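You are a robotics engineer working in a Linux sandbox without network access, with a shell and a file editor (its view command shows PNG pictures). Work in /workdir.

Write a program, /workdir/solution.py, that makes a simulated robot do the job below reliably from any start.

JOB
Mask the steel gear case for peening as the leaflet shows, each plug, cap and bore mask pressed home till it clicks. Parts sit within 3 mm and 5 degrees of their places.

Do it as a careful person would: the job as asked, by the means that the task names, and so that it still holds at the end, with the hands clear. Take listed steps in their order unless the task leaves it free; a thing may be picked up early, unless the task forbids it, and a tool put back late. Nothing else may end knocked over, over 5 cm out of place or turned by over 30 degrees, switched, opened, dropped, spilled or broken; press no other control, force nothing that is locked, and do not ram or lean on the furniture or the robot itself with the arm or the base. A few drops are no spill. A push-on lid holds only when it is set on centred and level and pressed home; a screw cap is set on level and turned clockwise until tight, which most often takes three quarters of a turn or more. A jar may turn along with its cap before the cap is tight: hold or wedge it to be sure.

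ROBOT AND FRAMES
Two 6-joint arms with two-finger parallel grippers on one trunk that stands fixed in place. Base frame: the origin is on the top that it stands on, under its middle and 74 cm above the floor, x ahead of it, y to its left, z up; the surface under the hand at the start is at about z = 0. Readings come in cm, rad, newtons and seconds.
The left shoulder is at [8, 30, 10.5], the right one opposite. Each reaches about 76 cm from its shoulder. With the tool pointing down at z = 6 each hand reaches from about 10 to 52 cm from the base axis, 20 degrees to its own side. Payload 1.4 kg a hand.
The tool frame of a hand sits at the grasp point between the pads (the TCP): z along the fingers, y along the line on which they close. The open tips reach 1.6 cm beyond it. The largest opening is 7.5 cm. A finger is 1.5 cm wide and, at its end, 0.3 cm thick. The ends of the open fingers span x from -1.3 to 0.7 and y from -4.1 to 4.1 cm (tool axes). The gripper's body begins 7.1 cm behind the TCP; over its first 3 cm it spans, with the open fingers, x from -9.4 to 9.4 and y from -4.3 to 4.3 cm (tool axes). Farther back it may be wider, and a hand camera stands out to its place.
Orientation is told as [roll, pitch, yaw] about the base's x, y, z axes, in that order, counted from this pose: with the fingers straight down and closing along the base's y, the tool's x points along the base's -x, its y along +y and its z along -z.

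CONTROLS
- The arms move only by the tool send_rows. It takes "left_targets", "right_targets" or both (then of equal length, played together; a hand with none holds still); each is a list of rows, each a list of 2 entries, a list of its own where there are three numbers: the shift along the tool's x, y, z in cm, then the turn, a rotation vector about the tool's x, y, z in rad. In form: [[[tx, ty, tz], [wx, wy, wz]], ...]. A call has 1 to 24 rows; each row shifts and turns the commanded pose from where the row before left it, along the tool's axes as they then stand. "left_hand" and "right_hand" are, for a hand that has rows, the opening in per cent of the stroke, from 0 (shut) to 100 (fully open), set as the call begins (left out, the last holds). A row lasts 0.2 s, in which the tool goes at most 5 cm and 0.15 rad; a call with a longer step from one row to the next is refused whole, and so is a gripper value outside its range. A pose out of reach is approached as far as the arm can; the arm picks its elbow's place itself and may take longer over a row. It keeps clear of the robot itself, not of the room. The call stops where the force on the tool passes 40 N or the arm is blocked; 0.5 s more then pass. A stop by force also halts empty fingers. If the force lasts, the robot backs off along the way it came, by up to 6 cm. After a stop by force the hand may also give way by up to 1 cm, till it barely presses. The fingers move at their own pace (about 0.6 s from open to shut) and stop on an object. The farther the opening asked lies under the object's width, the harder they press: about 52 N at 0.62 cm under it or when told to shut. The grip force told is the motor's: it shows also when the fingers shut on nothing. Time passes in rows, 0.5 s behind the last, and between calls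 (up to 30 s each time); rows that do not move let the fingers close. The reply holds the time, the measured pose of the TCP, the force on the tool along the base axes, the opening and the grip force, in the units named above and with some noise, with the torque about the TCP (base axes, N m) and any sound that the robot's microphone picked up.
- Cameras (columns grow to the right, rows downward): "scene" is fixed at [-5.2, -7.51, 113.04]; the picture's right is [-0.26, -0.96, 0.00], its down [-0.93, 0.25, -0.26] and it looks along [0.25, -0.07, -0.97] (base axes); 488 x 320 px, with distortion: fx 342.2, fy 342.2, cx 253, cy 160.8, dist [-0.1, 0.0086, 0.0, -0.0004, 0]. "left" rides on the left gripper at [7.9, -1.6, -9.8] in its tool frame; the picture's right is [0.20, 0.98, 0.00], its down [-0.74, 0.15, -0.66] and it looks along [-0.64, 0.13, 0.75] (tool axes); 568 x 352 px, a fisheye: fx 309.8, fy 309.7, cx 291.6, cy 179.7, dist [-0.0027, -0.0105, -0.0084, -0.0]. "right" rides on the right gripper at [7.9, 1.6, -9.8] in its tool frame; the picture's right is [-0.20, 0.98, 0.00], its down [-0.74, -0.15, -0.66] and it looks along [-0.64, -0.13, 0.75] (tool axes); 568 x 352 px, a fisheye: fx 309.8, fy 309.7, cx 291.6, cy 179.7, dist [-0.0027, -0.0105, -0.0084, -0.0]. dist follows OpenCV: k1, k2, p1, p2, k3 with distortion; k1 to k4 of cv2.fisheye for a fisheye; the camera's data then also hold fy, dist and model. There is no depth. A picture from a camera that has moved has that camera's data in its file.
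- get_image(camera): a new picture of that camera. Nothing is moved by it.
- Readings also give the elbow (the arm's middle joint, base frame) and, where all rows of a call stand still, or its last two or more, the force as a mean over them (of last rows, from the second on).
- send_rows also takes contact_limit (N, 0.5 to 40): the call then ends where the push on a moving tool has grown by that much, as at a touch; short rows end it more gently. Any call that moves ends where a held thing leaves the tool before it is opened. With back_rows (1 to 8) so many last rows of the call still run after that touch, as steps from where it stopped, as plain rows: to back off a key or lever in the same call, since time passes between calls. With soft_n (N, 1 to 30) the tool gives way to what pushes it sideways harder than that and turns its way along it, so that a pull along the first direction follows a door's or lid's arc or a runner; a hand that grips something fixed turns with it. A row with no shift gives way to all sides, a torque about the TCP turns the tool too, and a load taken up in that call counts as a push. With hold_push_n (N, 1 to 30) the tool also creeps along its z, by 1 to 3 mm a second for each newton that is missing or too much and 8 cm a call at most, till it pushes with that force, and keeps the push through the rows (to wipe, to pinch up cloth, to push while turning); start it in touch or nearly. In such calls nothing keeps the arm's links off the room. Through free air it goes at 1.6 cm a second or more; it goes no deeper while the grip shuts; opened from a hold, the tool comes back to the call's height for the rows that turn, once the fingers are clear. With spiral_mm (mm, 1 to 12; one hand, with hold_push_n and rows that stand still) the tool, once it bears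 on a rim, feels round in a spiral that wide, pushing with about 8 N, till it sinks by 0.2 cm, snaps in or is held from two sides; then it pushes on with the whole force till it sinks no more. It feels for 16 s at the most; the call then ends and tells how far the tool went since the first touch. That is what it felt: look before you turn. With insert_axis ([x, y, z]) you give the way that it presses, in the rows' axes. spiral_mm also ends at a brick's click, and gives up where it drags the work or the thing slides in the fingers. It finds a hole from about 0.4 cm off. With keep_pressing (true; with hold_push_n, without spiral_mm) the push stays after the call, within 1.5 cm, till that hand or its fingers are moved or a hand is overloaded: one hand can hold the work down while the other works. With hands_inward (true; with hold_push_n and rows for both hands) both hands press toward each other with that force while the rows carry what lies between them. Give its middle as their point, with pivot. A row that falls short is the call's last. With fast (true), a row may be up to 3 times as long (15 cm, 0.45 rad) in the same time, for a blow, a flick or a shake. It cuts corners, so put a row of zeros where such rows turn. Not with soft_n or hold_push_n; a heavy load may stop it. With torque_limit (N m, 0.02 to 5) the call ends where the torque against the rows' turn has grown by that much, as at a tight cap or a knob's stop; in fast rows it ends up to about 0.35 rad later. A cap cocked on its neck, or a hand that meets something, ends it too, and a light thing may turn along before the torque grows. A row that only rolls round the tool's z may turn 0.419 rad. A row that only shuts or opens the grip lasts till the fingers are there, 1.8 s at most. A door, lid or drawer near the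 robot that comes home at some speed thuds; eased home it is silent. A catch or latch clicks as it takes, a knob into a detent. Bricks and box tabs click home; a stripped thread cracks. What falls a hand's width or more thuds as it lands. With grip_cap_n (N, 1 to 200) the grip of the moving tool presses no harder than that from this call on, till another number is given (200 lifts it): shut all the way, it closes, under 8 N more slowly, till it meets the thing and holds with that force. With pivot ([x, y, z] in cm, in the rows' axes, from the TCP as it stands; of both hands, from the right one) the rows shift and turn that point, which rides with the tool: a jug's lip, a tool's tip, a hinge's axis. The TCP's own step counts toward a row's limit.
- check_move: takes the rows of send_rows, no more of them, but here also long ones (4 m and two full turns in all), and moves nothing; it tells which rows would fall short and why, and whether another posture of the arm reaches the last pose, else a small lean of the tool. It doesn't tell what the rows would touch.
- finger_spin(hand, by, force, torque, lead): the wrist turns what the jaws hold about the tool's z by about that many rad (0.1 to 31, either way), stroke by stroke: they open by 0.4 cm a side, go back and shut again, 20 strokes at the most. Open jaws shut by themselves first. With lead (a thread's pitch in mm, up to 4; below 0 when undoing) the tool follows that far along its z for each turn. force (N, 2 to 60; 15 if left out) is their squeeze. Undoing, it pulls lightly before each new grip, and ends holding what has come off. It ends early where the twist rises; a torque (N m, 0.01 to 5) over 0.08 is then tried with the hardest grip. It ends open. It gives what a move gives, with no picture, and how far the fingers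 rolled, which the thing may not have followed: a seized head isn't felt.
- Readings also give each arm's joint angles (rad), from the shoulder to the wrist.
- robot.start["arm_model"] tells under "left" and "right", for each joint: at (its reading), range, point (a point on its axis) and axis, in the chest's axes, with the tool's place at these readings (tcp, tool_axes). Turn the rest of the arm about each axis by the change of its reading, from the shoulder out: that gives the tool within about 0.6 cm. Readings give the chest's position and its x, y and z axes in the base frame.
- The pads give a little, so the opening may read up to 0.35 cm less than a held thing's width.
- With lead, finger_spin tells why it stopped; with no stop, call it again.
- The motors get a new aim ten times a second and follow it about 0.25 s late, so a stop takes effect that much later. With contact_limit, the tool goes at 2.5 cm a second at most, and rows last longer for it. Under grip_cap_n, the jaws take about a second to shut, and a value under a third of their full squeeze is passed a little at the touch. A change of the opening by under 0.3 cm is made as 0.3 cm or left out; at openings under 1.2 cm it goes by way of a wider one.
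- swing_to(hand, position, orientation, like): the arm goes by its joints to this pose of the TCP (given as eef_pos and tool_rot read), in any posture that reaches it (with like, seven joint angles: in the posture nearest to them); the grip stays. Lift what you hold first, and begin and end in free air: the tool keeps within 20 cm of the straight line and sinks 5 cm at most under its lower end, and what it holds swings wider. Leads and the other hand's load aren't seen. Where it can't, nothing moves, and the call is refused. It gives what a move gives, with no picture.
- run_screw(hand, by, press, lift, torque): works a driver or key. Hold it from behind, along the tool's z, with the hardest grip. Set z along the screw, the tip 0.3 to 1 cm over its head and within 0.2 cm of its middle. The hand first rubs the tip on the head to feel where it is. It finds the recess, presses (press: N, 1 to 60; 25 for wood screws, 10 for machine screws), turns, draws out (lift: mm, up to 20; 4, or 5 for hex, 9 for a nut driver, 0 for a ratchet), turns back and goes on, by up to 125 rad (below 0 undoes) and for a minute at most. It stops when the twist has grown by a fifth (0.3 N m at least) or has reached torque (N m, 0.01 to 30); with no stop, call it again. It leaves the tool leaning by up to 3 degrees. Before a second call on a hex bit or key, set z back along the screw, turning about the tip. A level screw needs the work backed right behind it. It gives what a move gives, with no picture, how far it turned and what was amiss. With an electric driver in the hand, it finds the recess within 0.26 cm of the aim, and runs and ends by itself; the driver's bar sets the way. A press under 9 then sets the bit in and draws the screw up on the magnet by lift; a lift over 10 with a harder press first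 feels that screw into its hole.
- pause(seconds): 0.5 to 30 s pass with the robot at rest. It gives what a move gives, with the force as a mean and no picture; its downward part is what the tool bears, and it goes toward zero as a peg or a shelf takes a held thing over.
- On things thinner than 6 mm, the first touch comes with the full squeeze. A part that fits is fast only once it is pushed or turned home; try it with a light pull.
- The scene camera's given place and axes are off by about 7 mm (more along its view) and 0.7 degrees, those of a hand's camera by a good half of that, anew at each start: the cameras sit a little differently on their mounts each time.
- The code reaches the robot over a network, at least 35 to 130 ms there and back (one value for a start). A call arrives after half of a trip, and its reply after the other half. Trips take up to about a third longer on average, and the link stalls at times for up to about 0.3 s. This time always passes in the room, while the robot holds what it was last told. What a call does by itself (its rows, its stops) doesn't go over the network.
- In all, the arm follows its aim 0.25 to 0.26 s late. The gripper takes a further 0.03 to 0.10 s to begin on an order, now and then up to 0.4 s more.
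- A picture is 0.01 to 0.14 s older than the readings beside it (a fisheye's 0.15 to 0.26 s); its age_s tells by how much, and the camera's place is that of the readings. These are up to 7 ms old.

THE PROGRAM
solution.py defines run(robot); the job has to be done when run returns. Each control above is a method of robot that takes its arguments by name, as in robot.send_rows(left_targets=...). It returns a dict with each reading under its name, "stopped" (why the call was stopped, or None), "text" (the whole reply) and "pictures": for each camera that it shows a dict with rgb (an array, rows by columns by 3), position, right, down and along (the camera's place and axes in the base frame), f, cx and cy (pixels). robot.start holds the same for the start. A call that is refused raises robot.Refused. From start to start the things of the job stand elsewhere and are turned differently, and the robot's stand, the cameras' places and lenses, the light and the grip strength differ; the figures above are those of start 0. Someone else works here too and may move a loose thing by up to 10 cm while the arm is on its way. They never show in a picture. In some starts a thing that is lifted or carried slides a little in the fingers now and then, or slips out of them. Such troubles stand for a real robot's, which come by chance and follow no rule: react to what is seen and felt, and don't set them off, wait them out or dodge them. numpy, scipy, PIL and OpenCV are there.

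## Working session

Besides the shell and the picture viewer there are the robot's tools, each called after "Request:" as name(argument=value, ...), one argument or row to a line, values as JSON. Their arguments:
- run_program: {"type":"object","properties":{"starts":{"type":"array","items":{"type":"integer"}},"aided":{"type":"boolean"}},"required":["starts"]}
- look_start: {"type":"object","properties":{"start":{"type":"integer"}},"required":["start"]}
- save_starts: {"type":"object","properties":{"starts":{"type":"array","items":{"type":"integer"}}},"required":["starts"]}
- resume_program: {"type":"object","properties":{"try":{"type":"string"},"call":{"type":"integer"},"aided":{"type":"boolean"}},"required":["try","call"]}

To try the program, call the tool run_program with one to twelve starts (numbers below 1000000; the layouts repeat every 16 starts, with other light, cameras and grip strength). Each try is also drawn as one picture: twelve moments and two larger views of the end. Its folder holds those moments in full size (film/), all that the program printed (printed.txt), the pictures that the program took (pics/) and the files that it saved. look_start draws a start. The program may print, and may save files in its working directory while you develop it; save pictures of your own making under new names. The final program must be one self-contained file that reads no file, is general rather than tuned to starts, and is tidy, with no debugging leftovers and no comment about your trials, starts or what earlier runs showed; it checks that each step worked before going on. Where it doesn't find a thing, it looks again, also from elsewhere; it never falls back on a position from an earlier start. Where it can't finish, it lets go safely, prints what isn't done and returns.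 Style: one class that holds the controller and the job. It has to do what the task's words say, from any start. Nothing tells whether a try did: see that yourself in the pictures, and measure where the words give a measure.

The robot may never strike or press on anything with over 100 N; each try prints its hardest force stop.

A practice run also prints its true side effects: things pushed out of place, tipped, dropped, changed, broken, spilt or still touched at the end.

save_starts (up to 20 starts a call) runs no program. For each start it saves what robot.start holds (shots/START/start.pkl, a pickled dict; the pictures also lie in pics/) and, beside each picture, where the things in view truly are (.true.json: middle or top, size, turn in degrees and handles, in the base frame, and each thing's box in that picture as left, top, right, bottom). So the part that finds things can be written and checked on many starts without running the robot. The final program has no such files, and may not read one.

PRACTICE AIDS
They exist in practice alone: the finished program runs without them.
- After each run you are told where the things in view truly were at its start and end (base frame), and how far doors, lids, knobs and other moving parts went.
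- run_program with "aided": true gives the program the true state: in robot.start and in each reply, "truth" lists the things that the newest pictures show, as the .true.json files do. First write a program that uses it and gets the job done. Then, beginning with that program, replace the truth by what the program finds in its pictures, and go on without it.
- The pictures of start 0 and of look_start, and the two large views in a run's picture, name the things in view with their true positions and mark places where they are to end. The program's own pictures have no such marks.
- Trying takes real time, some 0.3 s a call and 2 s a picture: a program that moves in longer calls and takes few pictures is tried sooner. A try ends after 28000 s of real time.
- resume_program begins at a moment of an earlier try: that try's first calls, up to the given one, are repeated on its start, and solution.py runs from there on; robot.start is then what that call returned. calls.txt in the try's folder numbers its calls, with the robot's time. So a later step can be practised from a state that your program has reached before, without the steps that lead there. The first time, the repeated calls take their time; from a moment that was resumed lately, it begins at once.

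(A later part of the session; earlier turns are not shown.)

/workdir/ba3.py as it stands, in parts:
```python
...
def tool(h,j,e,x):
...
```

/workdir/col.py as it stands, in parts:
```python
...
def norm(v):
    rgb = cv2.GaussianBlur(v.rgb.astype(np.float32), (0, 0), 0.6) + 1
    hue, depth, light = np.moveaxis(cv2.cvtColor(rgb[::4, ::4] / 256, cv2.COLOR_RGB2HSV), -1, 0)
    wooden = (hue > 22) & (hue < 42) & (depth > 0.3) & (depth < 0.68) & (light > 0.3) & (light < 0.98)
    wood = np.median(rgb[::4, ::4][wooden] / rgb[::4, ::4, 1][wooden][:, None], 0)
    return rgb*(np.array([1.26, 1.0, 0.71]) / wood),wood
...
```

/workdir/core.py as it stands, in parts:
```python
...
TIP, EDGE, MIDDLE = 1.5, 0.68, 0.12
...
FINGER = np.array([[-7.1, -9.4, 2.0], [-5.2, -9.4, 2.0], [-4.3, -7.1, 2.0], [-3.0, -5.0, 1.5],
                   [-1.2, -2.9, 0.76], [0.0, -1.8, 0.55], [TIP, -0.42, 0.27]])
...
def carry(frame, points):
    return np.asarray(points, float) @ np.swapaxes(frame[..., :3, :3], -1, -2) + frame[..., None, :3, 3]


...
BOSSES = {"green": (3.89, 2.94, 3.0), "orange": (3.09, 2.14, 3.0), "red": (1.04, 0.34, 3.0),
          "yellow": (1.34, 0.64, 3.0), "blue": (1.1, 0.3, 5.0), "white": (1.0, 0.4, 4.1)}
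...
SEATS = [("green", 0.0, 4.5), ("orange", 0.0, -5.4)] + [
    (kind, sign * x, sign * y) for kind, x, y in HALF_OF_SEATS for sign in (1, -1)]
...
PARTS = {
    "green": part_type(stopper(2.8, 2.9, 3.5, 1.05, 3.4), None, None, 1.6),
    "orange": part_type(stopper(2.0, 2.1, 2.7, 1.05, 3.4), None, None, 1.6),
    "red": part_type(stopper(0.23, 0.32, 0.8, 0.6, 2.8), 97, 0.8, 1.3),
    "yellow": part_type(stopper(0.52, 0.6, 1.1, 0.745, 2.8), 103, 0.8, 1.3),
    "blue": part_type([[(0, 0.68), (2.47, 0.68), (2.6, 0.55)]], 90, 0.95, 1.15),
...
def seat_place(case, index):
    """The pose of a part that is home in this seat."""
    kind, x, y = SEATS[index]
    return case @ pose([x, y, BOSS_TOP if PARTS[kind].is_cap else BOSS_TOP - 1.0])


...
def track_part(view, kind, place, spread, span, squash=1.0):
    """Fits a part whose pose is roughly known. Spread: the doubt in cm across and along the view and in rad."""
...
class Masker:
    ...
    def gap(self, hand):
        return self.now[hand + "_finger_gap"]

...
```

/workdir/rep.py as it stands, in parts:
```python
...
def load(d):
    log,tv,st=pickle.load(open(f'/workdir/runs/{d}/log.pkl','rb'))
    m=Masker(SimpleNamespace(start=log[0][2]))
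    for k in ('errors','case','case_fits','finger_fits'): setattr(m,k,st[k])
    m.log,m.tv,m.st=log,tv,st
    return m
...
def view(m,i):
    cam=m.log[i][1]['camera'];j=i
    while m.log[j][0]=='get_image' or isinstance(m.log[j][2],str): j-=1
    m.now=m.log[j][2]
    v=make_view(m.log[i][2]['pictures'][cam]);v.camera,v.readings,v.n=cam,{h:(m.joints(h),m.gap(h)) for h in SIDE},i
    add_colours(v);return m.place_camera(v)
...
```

View /workdir/tmp/a.png

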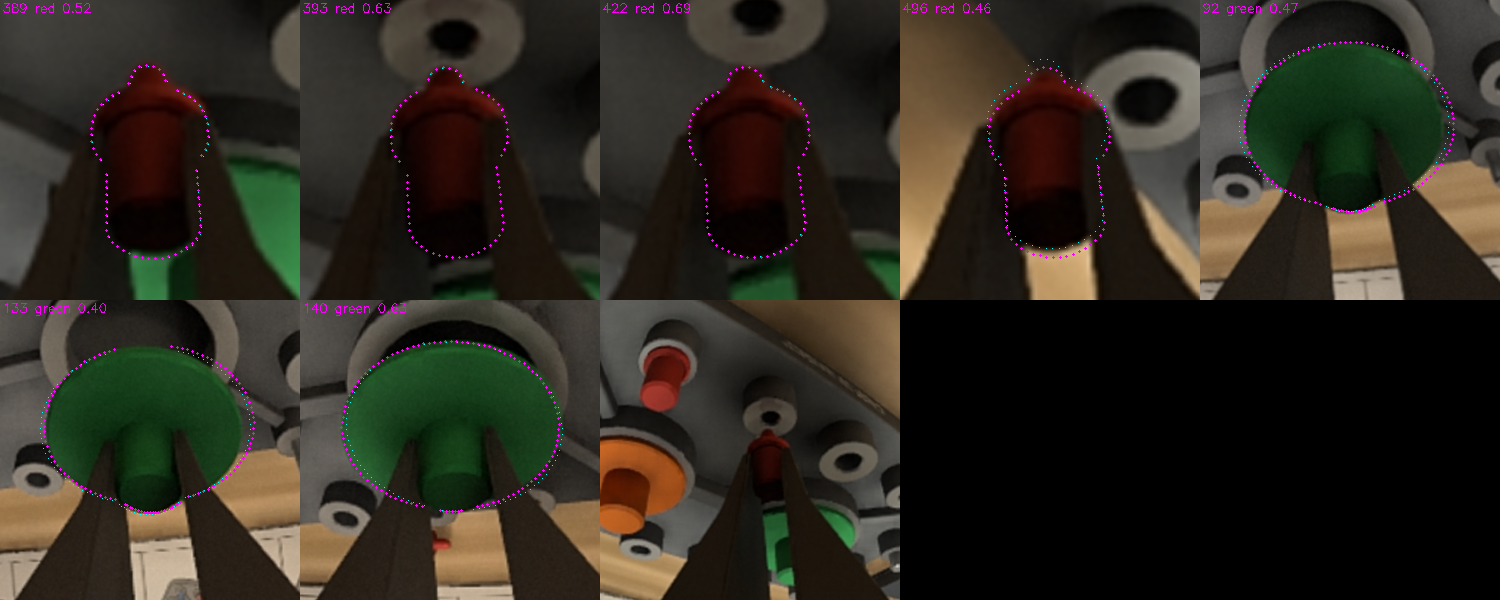

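```bash
cd /workdir; cat > q.py <<'E'
from rep import *
def gap_to_things(m,T,gap,filled):
    # exact clearance of dense finger points to cylinders of the case
    P=[]
    for z in np.arange(-5.2,1.51,0.1):
        back,th=(np.interp(z,FINGER[:,0],FINGER[:,k]) for k in (1,2))
        for s in (1,-1):
            for o in (0,min(th,.9)): P.append([back,s*(gap/2+o),z])
            for o in (0,th): P.append([EDGE,s*(gap/2+o),z])
    P=carry(T,P); out=[]
    for i,(k,_,_) in enumerate(SEATS):
        S=seat_place(m.case,i)[:3,3]; part=PARTS[k]
        r,top=(part.head,S[2]+part.length) if i in filled else (BOSSES[k][1] if part.is_cap else 0,BOSSES[k][2])
        d=np.maximum(np.linalg.norm((P-S)[:,:2],axis=1)-r,0); dz=np.maximum(P[:,2]-top,0)
        out.append((np.hypot(d,dz).min().round(2).item(),k,i))
    return sorted(out)[:3]
for d,h,calls,filled in (('016_start22','right',(397,399,414),{0,1}),('016_start26','left',(1177,1196,1230),set(range(18))-{14,15})):
    m=load(d)
    for i in calls:
        m.now=m.log[i][2]; T=m.tool(h); print(d,i,m.log[i][0],T[:3,3],T[:3,0],m.now[h+'_ft_force'],m.now[h+'_torque'],gap_to_things(m,T,m.gap(h),filled))
import collections
R=collections.defaultdict(list)
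for d in ('016_start18','016_start22','016_start26','016_start27','016_start29'):
    m=load(d)
    for (n,kind,vp,place,fp,share,hands,spread,span,sq) in m.tv:
        if spread[1]==0.03 and sq<0.985 and fp is not None and len(R[kind])<14 and (kind in('green','orange') or abs(fp[2,2])>0.9):
            v=view(m,n); v.pose=vp; v.hands=hands; w=2*PARTS[kind].head; g=v.readings[v.camera][1]
            if abs((g+.11)/w-sq)>0.01: continue
            R[kind].append([g]+[getattr(track_part(v,kind,place,(0.4,0.3,0.1),12,min((g+e)/w,1)),'share',0) for e in (0.22,0.11,0.05,0,-0.06,-0.12)])
for k,r in R.items(): print(k,len(r),np.mean(r,0))
E
python3 q.py
```

```text
016_start22 397 send_rows [ 20.43 -28.32   4.67] [-0.67 -0.73 -0.13] [-0.3, -1.1, 30.7] [0.1, -0.09, 0.07] [(0.5, 'red', 7), (3.2, 'yellow', 9), (3.35, 'red', 5)]
016_start22 399 send_rows [ 20.43 -28.34   4.63] [-0.67 -0.73 -0.14] [0.2, 0.4, 38.1] [0.1, -0.12, 0.04] [(0.49, 'red', 7), (3.19, 'yellow', 9), (3.32, 'red', 5)]
016_start22 414 send_rows [ 20.5  -28.39   4.63] [-0.68 -0.72 -0.11] [-0.9, 0.7, 39.0] [0.08, -0.15, 0.01] [(0.51, 'red', 7), (3.23, 'yellow', 9), (3.27, 'red', 5)]
016_start26 1177 send_rows [29.88 15.7   4.85] [-1.   -0.01  0.01] [0.0, 4.9, 34.9] [0.15, -0.41, -0.01] [(0.31, 'white', 15), (1.54, 'yellow', 16), (2.62, 'blue', 13)]
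016_start26 1196 send_rows [29.68 15.67  4.63] [-1.   -0.02  0.02] [-1.1, 5.1, 34.6] [0.27, -0.3, 0.03] [(0.28, 'white', 15), (1.48, 'yellow', 16), (2.43, 'blue', 13)]
016_start26 1230 send_rows [29.62 15.69  4.55] [-1.   -0.05  0.02] [-0.4, 6.1, 37.0] [0.34, -0.38, 0.06] [(0.29, 'white', 15), (1.48, 'yellow', 16), (2.4, 'blue', 13)]
green 7 [1.89 0.55 0.65 0.87 0.87 0.73 0.58]
red 14 [1.03 0.92 0.94 0.88 0.78 0.68 0.55]
yellow 12 [1.35 0.9  0.93 0.9  0.84 0.75 0.65]
blue 14 [0.86 0.67 0.91 0.89 0.8  0.63 0.57]
white 14 [1.32 0.91 0.92 0.89 0.84 0.77 0.68]
```

```bash
cd /workdir; grep -h -A12 "fit right\|fit left" runs/016_start27/notes.txt >/dev/null; awk '/^\[/{c=substr($1,2)+0} c>=1450' runs/016_start27/notes.txt | grep -E "^\[|shut|held|dipped|felt|mouth [0-9]|lower [0-9]" | cut -c1-110 | head -52; grep -h "pressed" runs/016_start2[2679]/notes.txt | awk '{print $NF}' | sort | uniq -c | tr '\n' ' '
```

```text
[1451 t=1989 real=3195] back_off
[1451 t=1989 real=3195] fetch white
[1451 t=1989 real=3195] examine ('white', array([ 34.27, -32.15,   1.6 ]))
[1454 t=1991 real=3200] pick ('white', array([ 34.76, -32.63,   1.02]))
   shut right 1.2 9.0 [-0.08 -0.    1.87]
[1463 t=2002 real=3213] fit right
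   held foot [-0.3  -0.01  1.83] axis [ 0.05  0.09 -0.99]
   mouth 1466 foot-mouth [-0.52 -0.14  2.76] way 0.604 tilt [5.71 5.72]
   held foot [-0.3  -0.03  1.83] axis [ 0.05  0.09 -0.99]
   mouth 1472 foot-mouth [ 0.09 -0.04  1.69] way 0.186 tilt [1.27 0.76]
   held foot [-0.29 -0.04  1.83] axis [ 0.05  0.09 -0.99]
   mouth 1479 foot-mouth [-0.07 -0.05  1.25] way 0.170 tilt [-0.29  1.75]
   held foot [-0.3  -0.04  1.83] axis [ 0.05  0.09 -0.99]
   mouth 1485 foot-mouth [-0.07 -0.05  1.13] way 0.162 tilt [-0.46  1.52]
   held foot [-0.3  -0.03  1.83] axis [ 0.05  0.09 -0.99]
   mouth 1491 foot-mouth [ 0.04 -0.01 -0.11] way 0.054 tilt [-2.02  1.95]
   held foot [-0.3  -0.03  1.83] axis [ 0.05  0.09 -0.99]
   mouth 1498 foot-mouth [ 0.04 -0.05  0.12] way 0.054 tilt [ 0.93 -0.31]
   lower 1.72 foot-mouth [ 0.01 -0.08  0.01] F [-3.3, -3.1, 4.4]
   dipped False [ 0.05 -0.01 -0.39] F [-5.5, -4.7, 1.9] 1.54
   held foot [-0.3  -0.03  1.82] axis [ 0.05  0.09 -0.99]
   felt [ 0.18  0.04 -0.26]
   held foot [-0.12  0.03  1.58] axis [ 0.06  0.09 -0.99]
   mouth 1512 foot-mouth [ 0.11 -0.17  2.59] way 0.120 tilt [0.92 1.81]
   held foot [-0.28  0.02  1.55] axis [ 0.2   0.08 -0.98]
   mouth 1519 foot-mouth [-0.05 -0.11 -0.05] way 0.128 tilt [7.84 0.65]
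   held foot [-0.28  0.03  1.54] axis [ 0.19  0.07 -0.98]
   mouth 1526 foot-mouth [-0.19  0.06  0.3 ] way 0.241 tilt [0.5  0.11]
   held foot [-0.28  0.03  1.54] axis [ 0.19  0.07 -0.98]
   mouth 1531 foot-mouth [0.   0.03 0.38] way 0.077 tilt [-0.42  0.14]
   held foot [-0.28  0.03  1.54] axis [ 0.2   0.07 -0.98]
   mouth 1537 foot-mouth [ 0.02 -0.12  0.43] way 0.069 tilt [-0.1   0.54]
   lower 2.03 foot-mouth [ 0.11  0.01 -0.24] F [-1.2, -0.7, 3.9]
   dipped False [ 0.2   0.02 -0.35] F [-1.0, -0.5, 4.8] 1.46
   held foot [-0.28  0.    1.54] axis [ 0.19  0.08 -0.98]
   felt [ 0.15 -0.01 -0.2 ]
   held foot [-0.14  0.05  1.35] axis [ 0.2   0.09 -0.98]
   mouth 1551 foot-mouth [0.02 0.02 1.43] way 0.172 tilt [1.25 2.12]
   held foot [-0.15  0.05  1.35] axis [ 0.2   0.08 -0.98]
   mouth 1558 foot-mouth [-0.05 -0.17  0.97] way 0.095 tilt [-1.79  0.59]
   held foot [-0.15  0.06  1.35] axis [ 0.2   0.08 -0.98]
   mouth 1564 foot-mouth [-0.02  0.05  0.87] way 0.158 tilt [-2.05 -0.37]
   held foot [-0.15  0.06  1.35] axis [ 0.2   0.08 -0.98]
   mouth 1567 foot-mouth [ 0.   -0.14  0.83] way 0.044 tilt [-2.04  0.44]
   lower 2.43 foot-mouth [ 0.19 -0.02  0.07] F [-0.6, -1.2, 3.3]
   dipped False [ 0.23 -0.01 -0.04] F [0.2, -2.0, 4.8] 1.46
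   held foot [-0.13  0.05  1.35] axis [ 0.2   0.08 -0.98]
   felt [-0.05 -0.02  0.09]
   held foot [-0.21  0.03  1.44] axis [ 0.2   0.08 -0.98]
   mouth 1577 foot-mouth [-0.04 -0.13  1.23] way 0.071 tilt [0.71 1.37]
   held foot [-0.21  0.04  1.44] axis [ 0.2   0.08 -0.98]
   mouth 1583 foot-mouth [ 0.08 -0.11  1.38] way 0.071 tilt [0.66 1.75]
      8 1.02       6 1.04       3 1.05       8 1.06       1 1.07       3 1.16       3 1.18       6 1.19       3 1.25       1 1.32       8 1.33       2 1.34       3 1.35       1 1.36       1 1.39       5 1.42       2 1.43       3 1.45       9 1.49       1 2.03       1 2.04       4 2.05       1 2.06       1 2.07 
```

```bash
cd /workdir; awk '/^\[/{c=substr($1,2)+0} c>=722 && c<=785 || c>=900&&c<=921' runs/016_start22/notes.txt | grep -E "^\[|shut|held|plan|reply|!!" | grep -v "fetch\|back_off" | cut -c1-130 | head -44; echo; awk '/^\[/{c=substr($1,2)+0} c>=885 && c<=903' runs/016_start27/notes.txt | grep -E "^\[|shut|held|plan|reply|!!" | grep -v "fetch\|back_off"| cut -c1-130
```

```text
[722 t=1063 real=1621] pick ('yellow', array([ 11.37, -21.46,   1.11]))
   plan left move 3.1 z [ 0.   -0.23 -0.97]
   plan left move 3.1 z [ 0.16 -0.21 -0.96]
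   reply 730 send_rows None ["left hand out of reach, approached as far as the arm can: row 2 (row 2: the arm would meet the robot
   reply 731 send_rows None ["left hand out of reach, approached as far as the arm can: row 1 (row 1: the arm would meet the robot
!! the fingers do not get down to a yellow plug
[733 t=1076 real=1637] examine ('yellow', array([ 8.19, -0.01,  1.1 ]))
[737 t=1079 real=1642] pick ('yellow', array([7.6 , 0.17, 1.09]))
   plan left move 3.56 z [-0.32 -0.   -0.95]
   plan left move 3.56 z [-0.27 -0.12 -0.96]
   shut left 2.28 11.6 [ 1.43 -0.    1.  ]
[751 t=1091 real=1657] put_down left
   reply 752 swing_to stopped (left hand): the held thing left the tool; the commanded pose is now the measured one ['stopped (lef
!! the left arm did not get through: stopped (left hand): the held thing left the tool; the commanded pose is now the measured one
[752 t=1093 real=1660] put_down left
!! the yellow plug slipped out of the left hand
[753 t=1094 real=1661] examine ('yellow', array([18.23, 21.79,  1.1 ]))
[757 t=1096 real=1666] pick ('yellow', array([17.53, 20.95,  0.94]))
   plan left pass 3.1 z [ 0.  0. -1.]
   plan left pass 3.1 z [ 0.  0. -1.]
   shut left 2.04 7.3 [-0.19  0.    0.32]
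[771 t=1108 real=1679] pass_on left
   reply 772 swing_to stopped (left hand): the held thing left the tool; the commanded pose is now the measured one ['stopped (lef
!! the left arm did not get through: stopped (left hand): the held thing left the tool; the commanded pose is now the measured one
[772 t=1110 real=1681] pass_on left
!! the yellow plug slipped out of the left hand
[773 t=1111 real=1683] examine ('yellow', array([ 42.45, -62.21,   1.1 ]))
[777 t=1115 real=1689] pick ('yellow', array([ 42.62, -62.9 ,   1.07]))
   plan right move 3.1 z [ 0.03 -0.25 -0.97]
   plan right move 3.1 z [ 0.03 -0.25 -0.97]
   shut right 1.33 13.3 [ 1.91  0.   -0.1 ]
[905 t=1272 real=1946] examine ('yellow', array([25.  , 11.95,  0.8 ]))
[908 t=1274 real=1951] pick ('yellow', array([22.82, 18.03,  0.98]))
   plan left pass 3.1 z [ 0.12  0.05 -0.99]
   plan left pass 3.1 z [ 0.12  0.05 -0.99]
   shut left 1.97 13.6 [0.07 0.   0.5 ]
[918 t=1286 real=1967] pass_on left
   reply 920 swing_to stopped (left hand): the held thing left the tool; the commanded pose is now the measured one ['stopped (lef
!! the left arm did not get through: stopped (left hand): the held thing left the tool; the commanded pose is now the measured one
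[920 t=1289 real=1971] pass_on left
!! the yellow plug slipped out of the left hand
[921 t=1290 real=1972] examine ('yellow', array([22.01, 17.86,  0.8 ]))

[889 t=1120 real=1702] examine ('yellow', array([48.28,  5.7 ,  1.1 ]))
[892 t=1123 real=1707] pick ('yellow', array([48.5 ,  5.52,  1.09]))
   plan left move 3.1 z [ 0.25 -0.03 -0.97]
   plan left move 3.1 z [ 0.25 -0.02 -0.97]
   shut left 1.99 11.2 [ 2.01 -0.   -0.06]
[900 t=1134 real=1720] put_down left
   reply 902 swing_to stopped (left hand): the held thing left the tool; the commanded pose is now the measured one ['stopped (lef
!! the left arm did not get through: stopped (left hand): the held thing left the tool; the commanded pose is now the measured one
[902 t=1136 real=1724] put_down left
!! the yellow plug slipped out of the left hand
```

```bash
cd /workdir; cat > q.py <<'E'
import re,glob
for f in sorted(glob.glob('runs/016_start*/notes.txt')):
    L=open(f).read().split('\n'); out=[];kind=plan=None
    for i,l in enumerate(L):
        m=re.match(r'\[(\d+) .*\] (\w+) ?(\w+)?',l)
        if m: step=m[2]
        if m and m[2]=='fetch': kind=m[3]
        if l.startswith('   plan'): plan=l.split()[2:4]
        if l.startswith('   shut') and step=='pick' and kind in('red','yellow'):
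            g=float(l.split()[2])
            if g>{'red':1.2,'yellow':1.5}[kind] or (plan[0]=='pass' and g>{'red':.7,'yellow':1.25}[kind]):
                out.append(f"{kind[0]} {plan[0]} {plan[1]} g={g} {'SLIP' if any('left the tool' in x for x in L[i:i+5]) else ''}")
    print(f[5:16],sorted(set(out)),len(out))
E
python3 q.py; cat ed.py; cat build.sh; cat mk.sh; grep -n "bare\|errors\|clicks\|check_move" mock.py | head
```

```text
016_start16 [] 0
016_start18 ['r move 2.5 g=1.46 ', 'r move 2.5 g=1.47 ', 'r move 4.0 g=2.7 ', 'r move 4.0 g=2.72 ', 'y move 4.0 g=2.79 ', 'y pass 3.1 g=2.02 '] 6
016_start19 ['r move 2.5 g=1.47 '] 3
016_start22 ['r move 2.5 g=1.43 ', 'r move 2.5 g=1.46 ', 'r pass 2.5 g=1.46 ', 'y move 3.56 g=2.28 SLIP', 'y pass 3.1 g=1.97 SLIP', 'y pass 3.1 g=2.04 SLIP'] 6
016_start26 ['y move 3.1 g=2.01 '] 1
016_start27 ['r move 2.5 g=1.45 ', 'y move 3.1 g=1.99 SLIP'] 2
016_start29 [] 0
016_start31 [] 0
def sub(f,old,new,n=1):
    p='/workdir/src/'+[x for x in ('a_geom.py','b_things.py','c_vision.py','d_plan.py','e_job.py') if x[0]==f][0];s=open(p).read()
    assert s.count(old)>=1,(f,old)
    assert n==0 or s.count(old)==n,(f,s.count(old),old)
    open(p,'w').write(s.replace(old,new))
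def between(f,a,b,new):
    p='/workdir/src/'+[x for x in ('a_geom.py','b_things.py','c_vision.py','d_plan.py','e_job.py') if x[0]==f][0];s=open(p).read()
    i=s.index(a);j=s.index(b,i+1) if b else len(s);open(p,'w').write(s[:i]+new+s[j:])
#!/bin/bash
# build.sh final | dev [extra.py]
cd /workdir
cat src/a_geom.py src/b_things.py src/c_vision.py src/d_plan.py src/e_job.py > core.py
if [ "$1" = final ]; then cp core.py solution.py; else
python3 - "$2" <<'P'
import sys
t=open('dev_tail.py').read()
if sys.argv[1]: t=t.replace('#EXTRA',open(sys.argv[1]).read())
open('solution.py','w').write(open('core.py').read()+t)
P
fi
python3 -m pyflakes core.py 2>/dev/null; python3 -c "import core"
#!/bin/bash
# mk.sh slip n... : mock runs, two at a time
export OMP_NUM_THREADS=1; slip=$1; shift
printf "%s\n" "$@" | xargs -P2 -I{} sh -c "python3 mock.py {} $slip 2>&1 | cut -c1-110 | sed 's/MISS.*/MISS/' | sort | uniq -c | sort -rn | head -7 > tmp/mk{}.txt"
for n in "$@"; do cat tmp/mk$n.txt; echo; done
78:    def check_move(s,**k): return dict(text='every row is in reach')
```

```bash
cd /workdir && wc -l src/* && cat build.sh && cat ed.py && cat src/a_geom.py
```

```text
  158 src/a_geom.py
  102 src/b_things.py
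  378 src/c_vision.py
  132 src/d_plan.py
 1064 src/e_job.py
 1834 total
#!/bin/bash
# build.sh final | dev [extra.py]
cd /workdir
cat src/a_geom.py src/b_things.py src/c_vision.py src/d_plan.py src/e_job.py > core.py
if [ "$1" = final ]; then cp core.py solution.py; else
python3 - "$2" <<'P'
import sys
t=open('dev_tail.py').read()
if sys.argv[1]: t=t.replace('#EXTRA',open(sys.argv[1]).read())
open('solution.py','w').write(open('core.py').read()+t)
P
fi
python3 -m pyflakes core.py 2>/dev/null; python3 -c "import core"
def sub(f,old,new,n=1):
    p='/workdir/src/'+[x for x in ('a_geom.py','b_things.py','c_vision.py','d_plan.py','e_job.py') if x[0]==f][0];s=open(p).read()
    assert s.count(old)>=1,(f,old)
    assert n==0 or s.count(old)==n,(f,s.count(old),old)
    open(p,'w').write(s.replace(old,new))
def between(f,a,b,new):
    p='/workdir/src/'+[x for x in ('a_geom.py','b_things.py','c_vision.py','d_plan.py','e_job.py') if x[0]==f][0];s=open(p).read()
    i=s.index(a);j=s.index(b,i+1) if b else len(s);open(p,'w').write(s[:i]+new+s[j:])
"""Masks the steel gear case for peening, in the order of the leaflet.

Lengths are in cm, angles in rad. A pose is a 4 x 4 matrix. A part's own frame has its
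origin in the middle of the end that goes in first, and its z axis toward its head.
"""
from itertools import product
from types import SimpleNamespace

import cv2
import numpy as np
from scipy.ndimage import map_coordinates
from scipy.optimize import least_squares
from scipy.spatial import cKDTree
from scipy.spatial.transform import Rotation

# ---------------------------------------------------------------- the robot

SIDE = {"left": 1, "right": -1}
OTHER = {"left": "right", "right": "left"}
DOWN = np.diag([-1.0, 1.0, -1.0])
UP = np.array([0.0, 0.0, 1.0])
STROKE, PAD_GIVE = 7.5, 0.11
JOINT_LOW = np.array([-2.4, -1.53, 0.5, -1.53, -1.53, -2.05])
JOINT_HIGH = np.array([2.4, 2.05, 3.0, 1.53, 1.53, 2.05])
JOINT_FRICTION = np.array([4.0, 9.0, 6.0, 3.5, 4.5, 4.0]) / 1000
# The fingers in the tool's frame: z of the tips, x of the straight edge and of the middle of the tips.
TIP, EDGE, MIDDLE = 1.5, 0.68, 0.12
# Along a finger: z, the x of its slanting edge, its thickness.
FINGER = np.array([[-7.1, -9.4, 2.0], [-5.2, -9.4, 2.0], [-4.3, -7.1, 2.0], [-3.0, -5.0, 1.5],
                   [-1.2, -2.9, 0.76], [0.0, -1.8, 0.55], [TIP, -0.42, 0.27]])
# The outline of a finger as its hand's camera sees it: x, way out from the pad, z.
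FINGER_OUTLINE = np.array([[-3.93, 0.173, -2.311], [-1.797, 0.019, 0.0], [-0.406, 0.003, 1.5], [0.632, 0.007, 1.492],
                           [0.683, 0.268, 1.518], [0.678, 0.755, -1.217], [0.68, 2.003, -4.209]])


def turn(vector):
    return Rotation.from_rotvec(vector).as_matrix()


def unit(vector):
    vector = np.asarray(vector, float)
    return vector / (np.linalg.norm(vector, axis=-1, keepdims=True) + 1e-12)


def pose(position=(0, 0, 0), axes=np.eye(3)):
    position, axes = np.asarray(position, float), np.asarray(axes, float)
    result = np.zeros(np.broadcast_shapes(position.shape[:-1], axes.shape[:-2]) + (4, 4))
    result[..., :3, :3], result[..., :3, 3], result[..., 3, 3] = axes, position, 1
    return result


def axes_from(z, x):
    """Right-handed axes with this z and with x as near as can be to the one given."""
    z = unit(z)
    y = unit(np.cross(z, x))
    return np.stack(np.broadcast_arrays(np.cross(y, z), y, z), -1)


def nudge(step):
    return pose(step[..., :3], turn(step[..., 3:]))


def step_between(start, end):
    """The shift and turn, in the axes of start, that lead from start to end."""
    change = np.linalg.inv(start) @ end
    return np.concatenate([change[..., :3, 3], Rotation.from_matrix(change[..., :3, :3]).as_rotvec()], -1)


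def shifted(start, shift):
    return pose(shift) @ start


def adjoint(frame):
    """Takes a small shift and turn from the axes of this frame to those that it is given in."""
    axes = frame[:3, :3]
    return np.block([[axes, np.cross(frame[:3, 3], axes.T).T], [np.zeros((3, 3)), axes]])


def carry(frame, points):
    return np.asarray(points, float) @ np.swapaxes(frame[..., :3, :3], -1, -2) + frame[..., None, :3, 3]


def arm_shape(side, joints):
    """The tool's pose, and the places of shoulder, elbow and wrist, at these joint angles."""
    swing, shoulder, elbow, pitch, sway, roll = np.moveaxis(joints, -1, 0)
    zero = np.zeros_like(swing)
    out = np.stack([np.cos(swing), np.sin(swing), zero], -1)
    across = np.stack([-np.sin(swing), np.cos(swing), zero], -1)

    def link(angle):
        return out * np.sin(angle)[..., None] + UP * np.cos(angle)[..., None]

    total = shoulder + elbow + pitch
    at_shoulder = np.array([6.0, 30.0 * side, 10.49]) + 2 * out
    at_elbow = at_shoulder + 26.4 * link(shoulder)
    at_wrist = at_elbow + 25.224 * link(shoulder + elbow - 0.2402)
    z = link(total) * np.cos(sway)[..., None] + across * np.sin(sway)[..., None]
    plain = link(total + np.pi / 2)
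    x = plain * np.cos(roll)[..., None] + np.cross(z, plain) * np.sin(roll)[..., None]
    tcp = at_wrist + 7.4 * link(total) + 16.63 * z + 4.4 * x
    return pose(tcp, np.stack([x, np.cross(z, x), z], -1)), at_shoulder, at_elbow, at_wrist


def joints_for(side, tool):
    """The joint angles for a tool pose; out of reach, the elbow's angle comes out below zero."""
    x, z = tool[..., :3, 0], tool[..., :3, 2]
    hub = tool[..., :3, 3] - 16.63 * z - 4.4 * x - [6.0, 30.0 * side, 10.49]
    swing = np.arctan2(hub[..., 1], hub[..., 0])
    cos, sin = np.cos(swing), np.sin(swing)
    lean = np.arctan2(z[..., 0] * cos + z[..., 1] * sin, -z[..., 2])
    out = np.hypot(hub[..., 0], hub[..., 1]) - 2 - 7.4 * np.sin(lean)
    high = hub[..., 2] + 7.4 * np.cos(lean)
    fold = (out ** 2 + high ** 2 - 26.4 ** 2 - 25.224 ** 2) / (2 * 26.4 * 25.224)
    bend = np.arccos(np.clip(fold, -1, 1))
    shoulder = np.arctan2(out, high) - np.arctan2(25.224 * np.sin(bend), 26.4 + 25.224 * np.cos(bend))
    elbow = np.where(fold > 1, 1 - fold, bend + 0.2402)
    sway = np.arcsin(np.clip(z[..., 1] * cos - z[..., 0] * sin, -1, 1))
    plain = -np.stack([np.cos(lean) * cos, np.cos(lean) * sin, np.sin(lean)], -1)
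    roll = np.arctan2((np.cross(plain, x) * z).sum(-1), (plain * x).sum(-1))
    return np.stack([swing, shoulder, elbow, np.pi - lean - shoulder - elbow, sway, roll], -1)


def joint_error(side, joints, errors):
    """By how much the joints truly stand beyond their readings: offsets, and sag under the hand's weight."""
    tool, shoulder, elbow, wrist = arm_shape(side, joints)
    weight = tool[..., :3, 3] - 8 * tool[..., :3, 2] - 4 * tool[..., :3, 0]
    out = np.stack([np.cos(joints[..., 0]), np.sin(joints[..., 0]), 0 * joints[..., 0]], -1)
    levers = [((weight - joint) * out).sum(-1) for joint in (shoulder, elbow, wrist)]
    levers.append(-8.6 * np.sin(joints[..., 4]))
    result = errors[..., :6] + 0 * joints
    result[..., 1:5] += errors[..., 6:10] * np.stack(levers, -1) / 30
    return result


def finger_points(gap):
    """Points over the two fingers in the tool's frame, one array for each finger."""
    points = []
    for z in (TIP, 0.8, 0.0, -1.2, -2.2, -3.2, -4.3, -5.2):
        back, thickness = (np.interp(z, FINGER[:, 0], FINGER[:, k]) for k in (1, 2))
        for x in np.linspace(back, EDGE, 3 + int((EDGE - back) / 2.5)):
            points += [[x, gap / 2, z], [x, gap / 2 + np.interp(x, [back, EDGE], [min(thickness, 0.9), thickness]), z]]
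    return np.array(points), np.array(points) * [1, -1, 1]


def hand_points(gap):
    """Points over the fingers, and with some margin round the gripper's body, camera and wrist."""
    body = list(product((-10, -6, -2, 2, 6, 10.3), (-4.9, 0, 4.9), (-6.6, -11)))
    wrist = list(product((-9, 0), (-4.5, 4.5), (-15, -20))) + list(product((10.5,), (-4, 4), (-14,)))
    return np.vstack(finger_points(gap) + (body, wrist))


def in_fingers(points, gap, margin):
    """Whether points, given in the tool's frame, lie in a finger or within the margin of one."""
    x, out, z = points[..., 0], np.abs(points[..., 1]) - gap / 2, points[..., 2]
    return ((z < TIP + margin) & (x < EDGE + margin) & (x > np.interp(z, FINGER[:, 0], FINGER[:, 1]) - margin)
            & (out > -margin) & (out < np.interp(z, FINGER[:, 0], FINGER[:, 2]) + margin))
```

```bash
cd /workdir && cat src/b_things.py
```

```text
# ---------------------------------------------------------------- the case and the parts

BOSS_TOP = 3.0
PLATE = (8.4, 13.6, 1.5)
# By the kind of part that goes there: radius of the boss, radius and height of its hole or pin.
BOSSES = {"green": (3.89, 2.94, 3.0), "orange": (3.09, 2.14, 3.0), "red": (1.04, 0.34, 3.0),
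          "yellow": (1.34, 0.64, 3.0), "blue": (1.1, 0.3, 5.0), "white": (1.0, 0.4, 4.1)}
HALF_OF_SEATS = [("blue", 6.4, 11.0), ("red", 6.4, 6.6), ("red", 6.4, 2.2), ("yellow", 6.4, -2.2),
                 ("red", 6.4, -6.6), ("blue", 6.4, -11.0), ("white", 2.1, -11.6), ("yellow", 2.1, 11.6)]
SEATS = [("green", 0.0, 4.5), ("orange", 0.0, -5.4)] + [
    (kind, sign * x, sign * y) for kind, x, y in HALF_OF_SEATS for sign in (1, -1)]
ORDER = ("green", "orange", "red", "yellow", "blue", "white")
NAMES = {"green": "large bore mask", "orange": "small bore mask", "red": "red plug", "yellow": "yellow plug",
         "blue": "blue cap", "white": "white cap"}


def stopper(tip, shank, flange, handle, length):
    return [[(0, tip), (0.32, shank), (1.0, shank)], [(1.0, flange), (1.2, flange)],
            [(1.2, handle), (length - 0.1, handle), (length, handle - 0.1)]]


def part_type(shape, lying, give, take):
    """A kind of part, as a stack of round pieces, each given by (height, radius) along its profile.

    lying: the angle of its axis to the vertical when it lies on its side. give: how much of it the hand covers
    that passes it on. take: how much of its head the hand covers that fits it.
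    """
    profile = np.vstack(shape)
    return SimpleNamespace(shape=shape, profile=profile, length=profile[-1, 0], radius=profile[:, 1].max(),
                           head=shape[-1][0][1], foot=shape[0][1][1], is_cap=len(shape) == 1,
                           lying=lying and np.radians(lying), give=give, take=take)


PARTS = {
    "green": part_type(stopper(2.8, 2.9, 3.5, 1.05, 3.4), None, None, 1.6),
    "orange": part_type(stopper(2.0, 2.1, 2.7, 1.05, 3.4), None, None, 1.6),
    "red": part_type(stopper(0.23, 0.32, 0.8, 0.6, 2.8), 97, 0.8, 1.3),
    "yellow": part_type(stopper(0.52, 0.6, 1.1, 0.745, 2.8), 103, 0.8, 1.3),
    "blue": part_type([[(0, 0.68), (2.47, 0.68), (2.6, 0.55)]], 90, 0.95, 1.15),
    "white": part_type([[(0, 0.8), (1.64, 0.8), (1.8, 0.64)]], 90, 0.65, 0.75),
}


def along(place, height):
    """The point at this height on a part's axis."""
    return place[..., :3, 3] + place[..., :3, 2] * height


def middle(place, kind):
    return along(place, PARTS[kind].length / 2)


def underside(place, kind):
    """The z of a part's lowest point."""
    rise = place[..., 2, 2, None]
    heights, radii = PARTS[kind].profile.T
    return place[..., 2, 3] + (heights * rise - radii * np.sqrt(np.maximum(1 - rise ** 2, 0))).min(-1)


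def part_points(kind):
    return np.vstack([ring(8) * radius + UP * height for height, radius in PARTS[kind].profile])


def seat_place(case, index):
    """The pose of a part that is home in this seat."""
    kind, x, y = SEATS[index]
    return case @ pose([x, y, BOSS_TOP if PARTS[kind].is_cap else BOSS_TOP - 1.0])


def ring(count):
    angle = np.arange(count) * 2 * np.pi / count
    return np.stack([np.cos(angle), np.sin(angle), 0 * angle], -1)


def case_edges(filled=()):
    """Points on the sharp edges of the case, with the way each edge runs, less those that parts cover."""
    points, ways = [], []
    for index, (kind, x, y) in enumerate(SEATS):
        outer, inner, top = BOSSES[kind]
        for radius, height in [(outer, BOSS_TOP)] + ([] if index in filled else [(inner, top)]):
            circle = ring(int(10 + 12 * radius))
            points.append(circle * radius + [x, y, height])
            ways.append(np.cross(UP, circle))
    for sign, axis in product((1, -1), (0, 1)):
        run = np.arange(2.4 - PLATE[1 - axis], PLATE[1 - axis] - 2.3, 0.7)
        way = np.eye(3)[1 - axis]
        points.append(run[:, None] * way + np.eye(3)[axis] * sign * PLATE[axis] + UP * PLATE[2])
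        ways.append(np.tile(way, (len(run), 1)))
    return np.vstack(points), np.vstack(ways)


def finger_edges(gap):
    """Points on the outline of both fingers in the tool's frame, running clockwise as the camera sees them."""
    points, ways = [], []
    for start, end, count in zip(FINGER_OUTLINE, FINGER_OUTLINE[1:], (12, 10, 6, 2, 12, 12)):
        share = (np.arange(count) + 0.5) / count * 0.84 + 0.08
        points.append(start + share[:, None] * (end - start) + [0, gap / 2, 0])
        ways.append(np.tile(unit(end - start), (count, 1)))
    points, ways = np.vstack(points), np.vstack(ways)
    return np.vstack([points, points * [1, -1, 1]]), np.vstack([ways, ways * [-1, 1, -1]])
```

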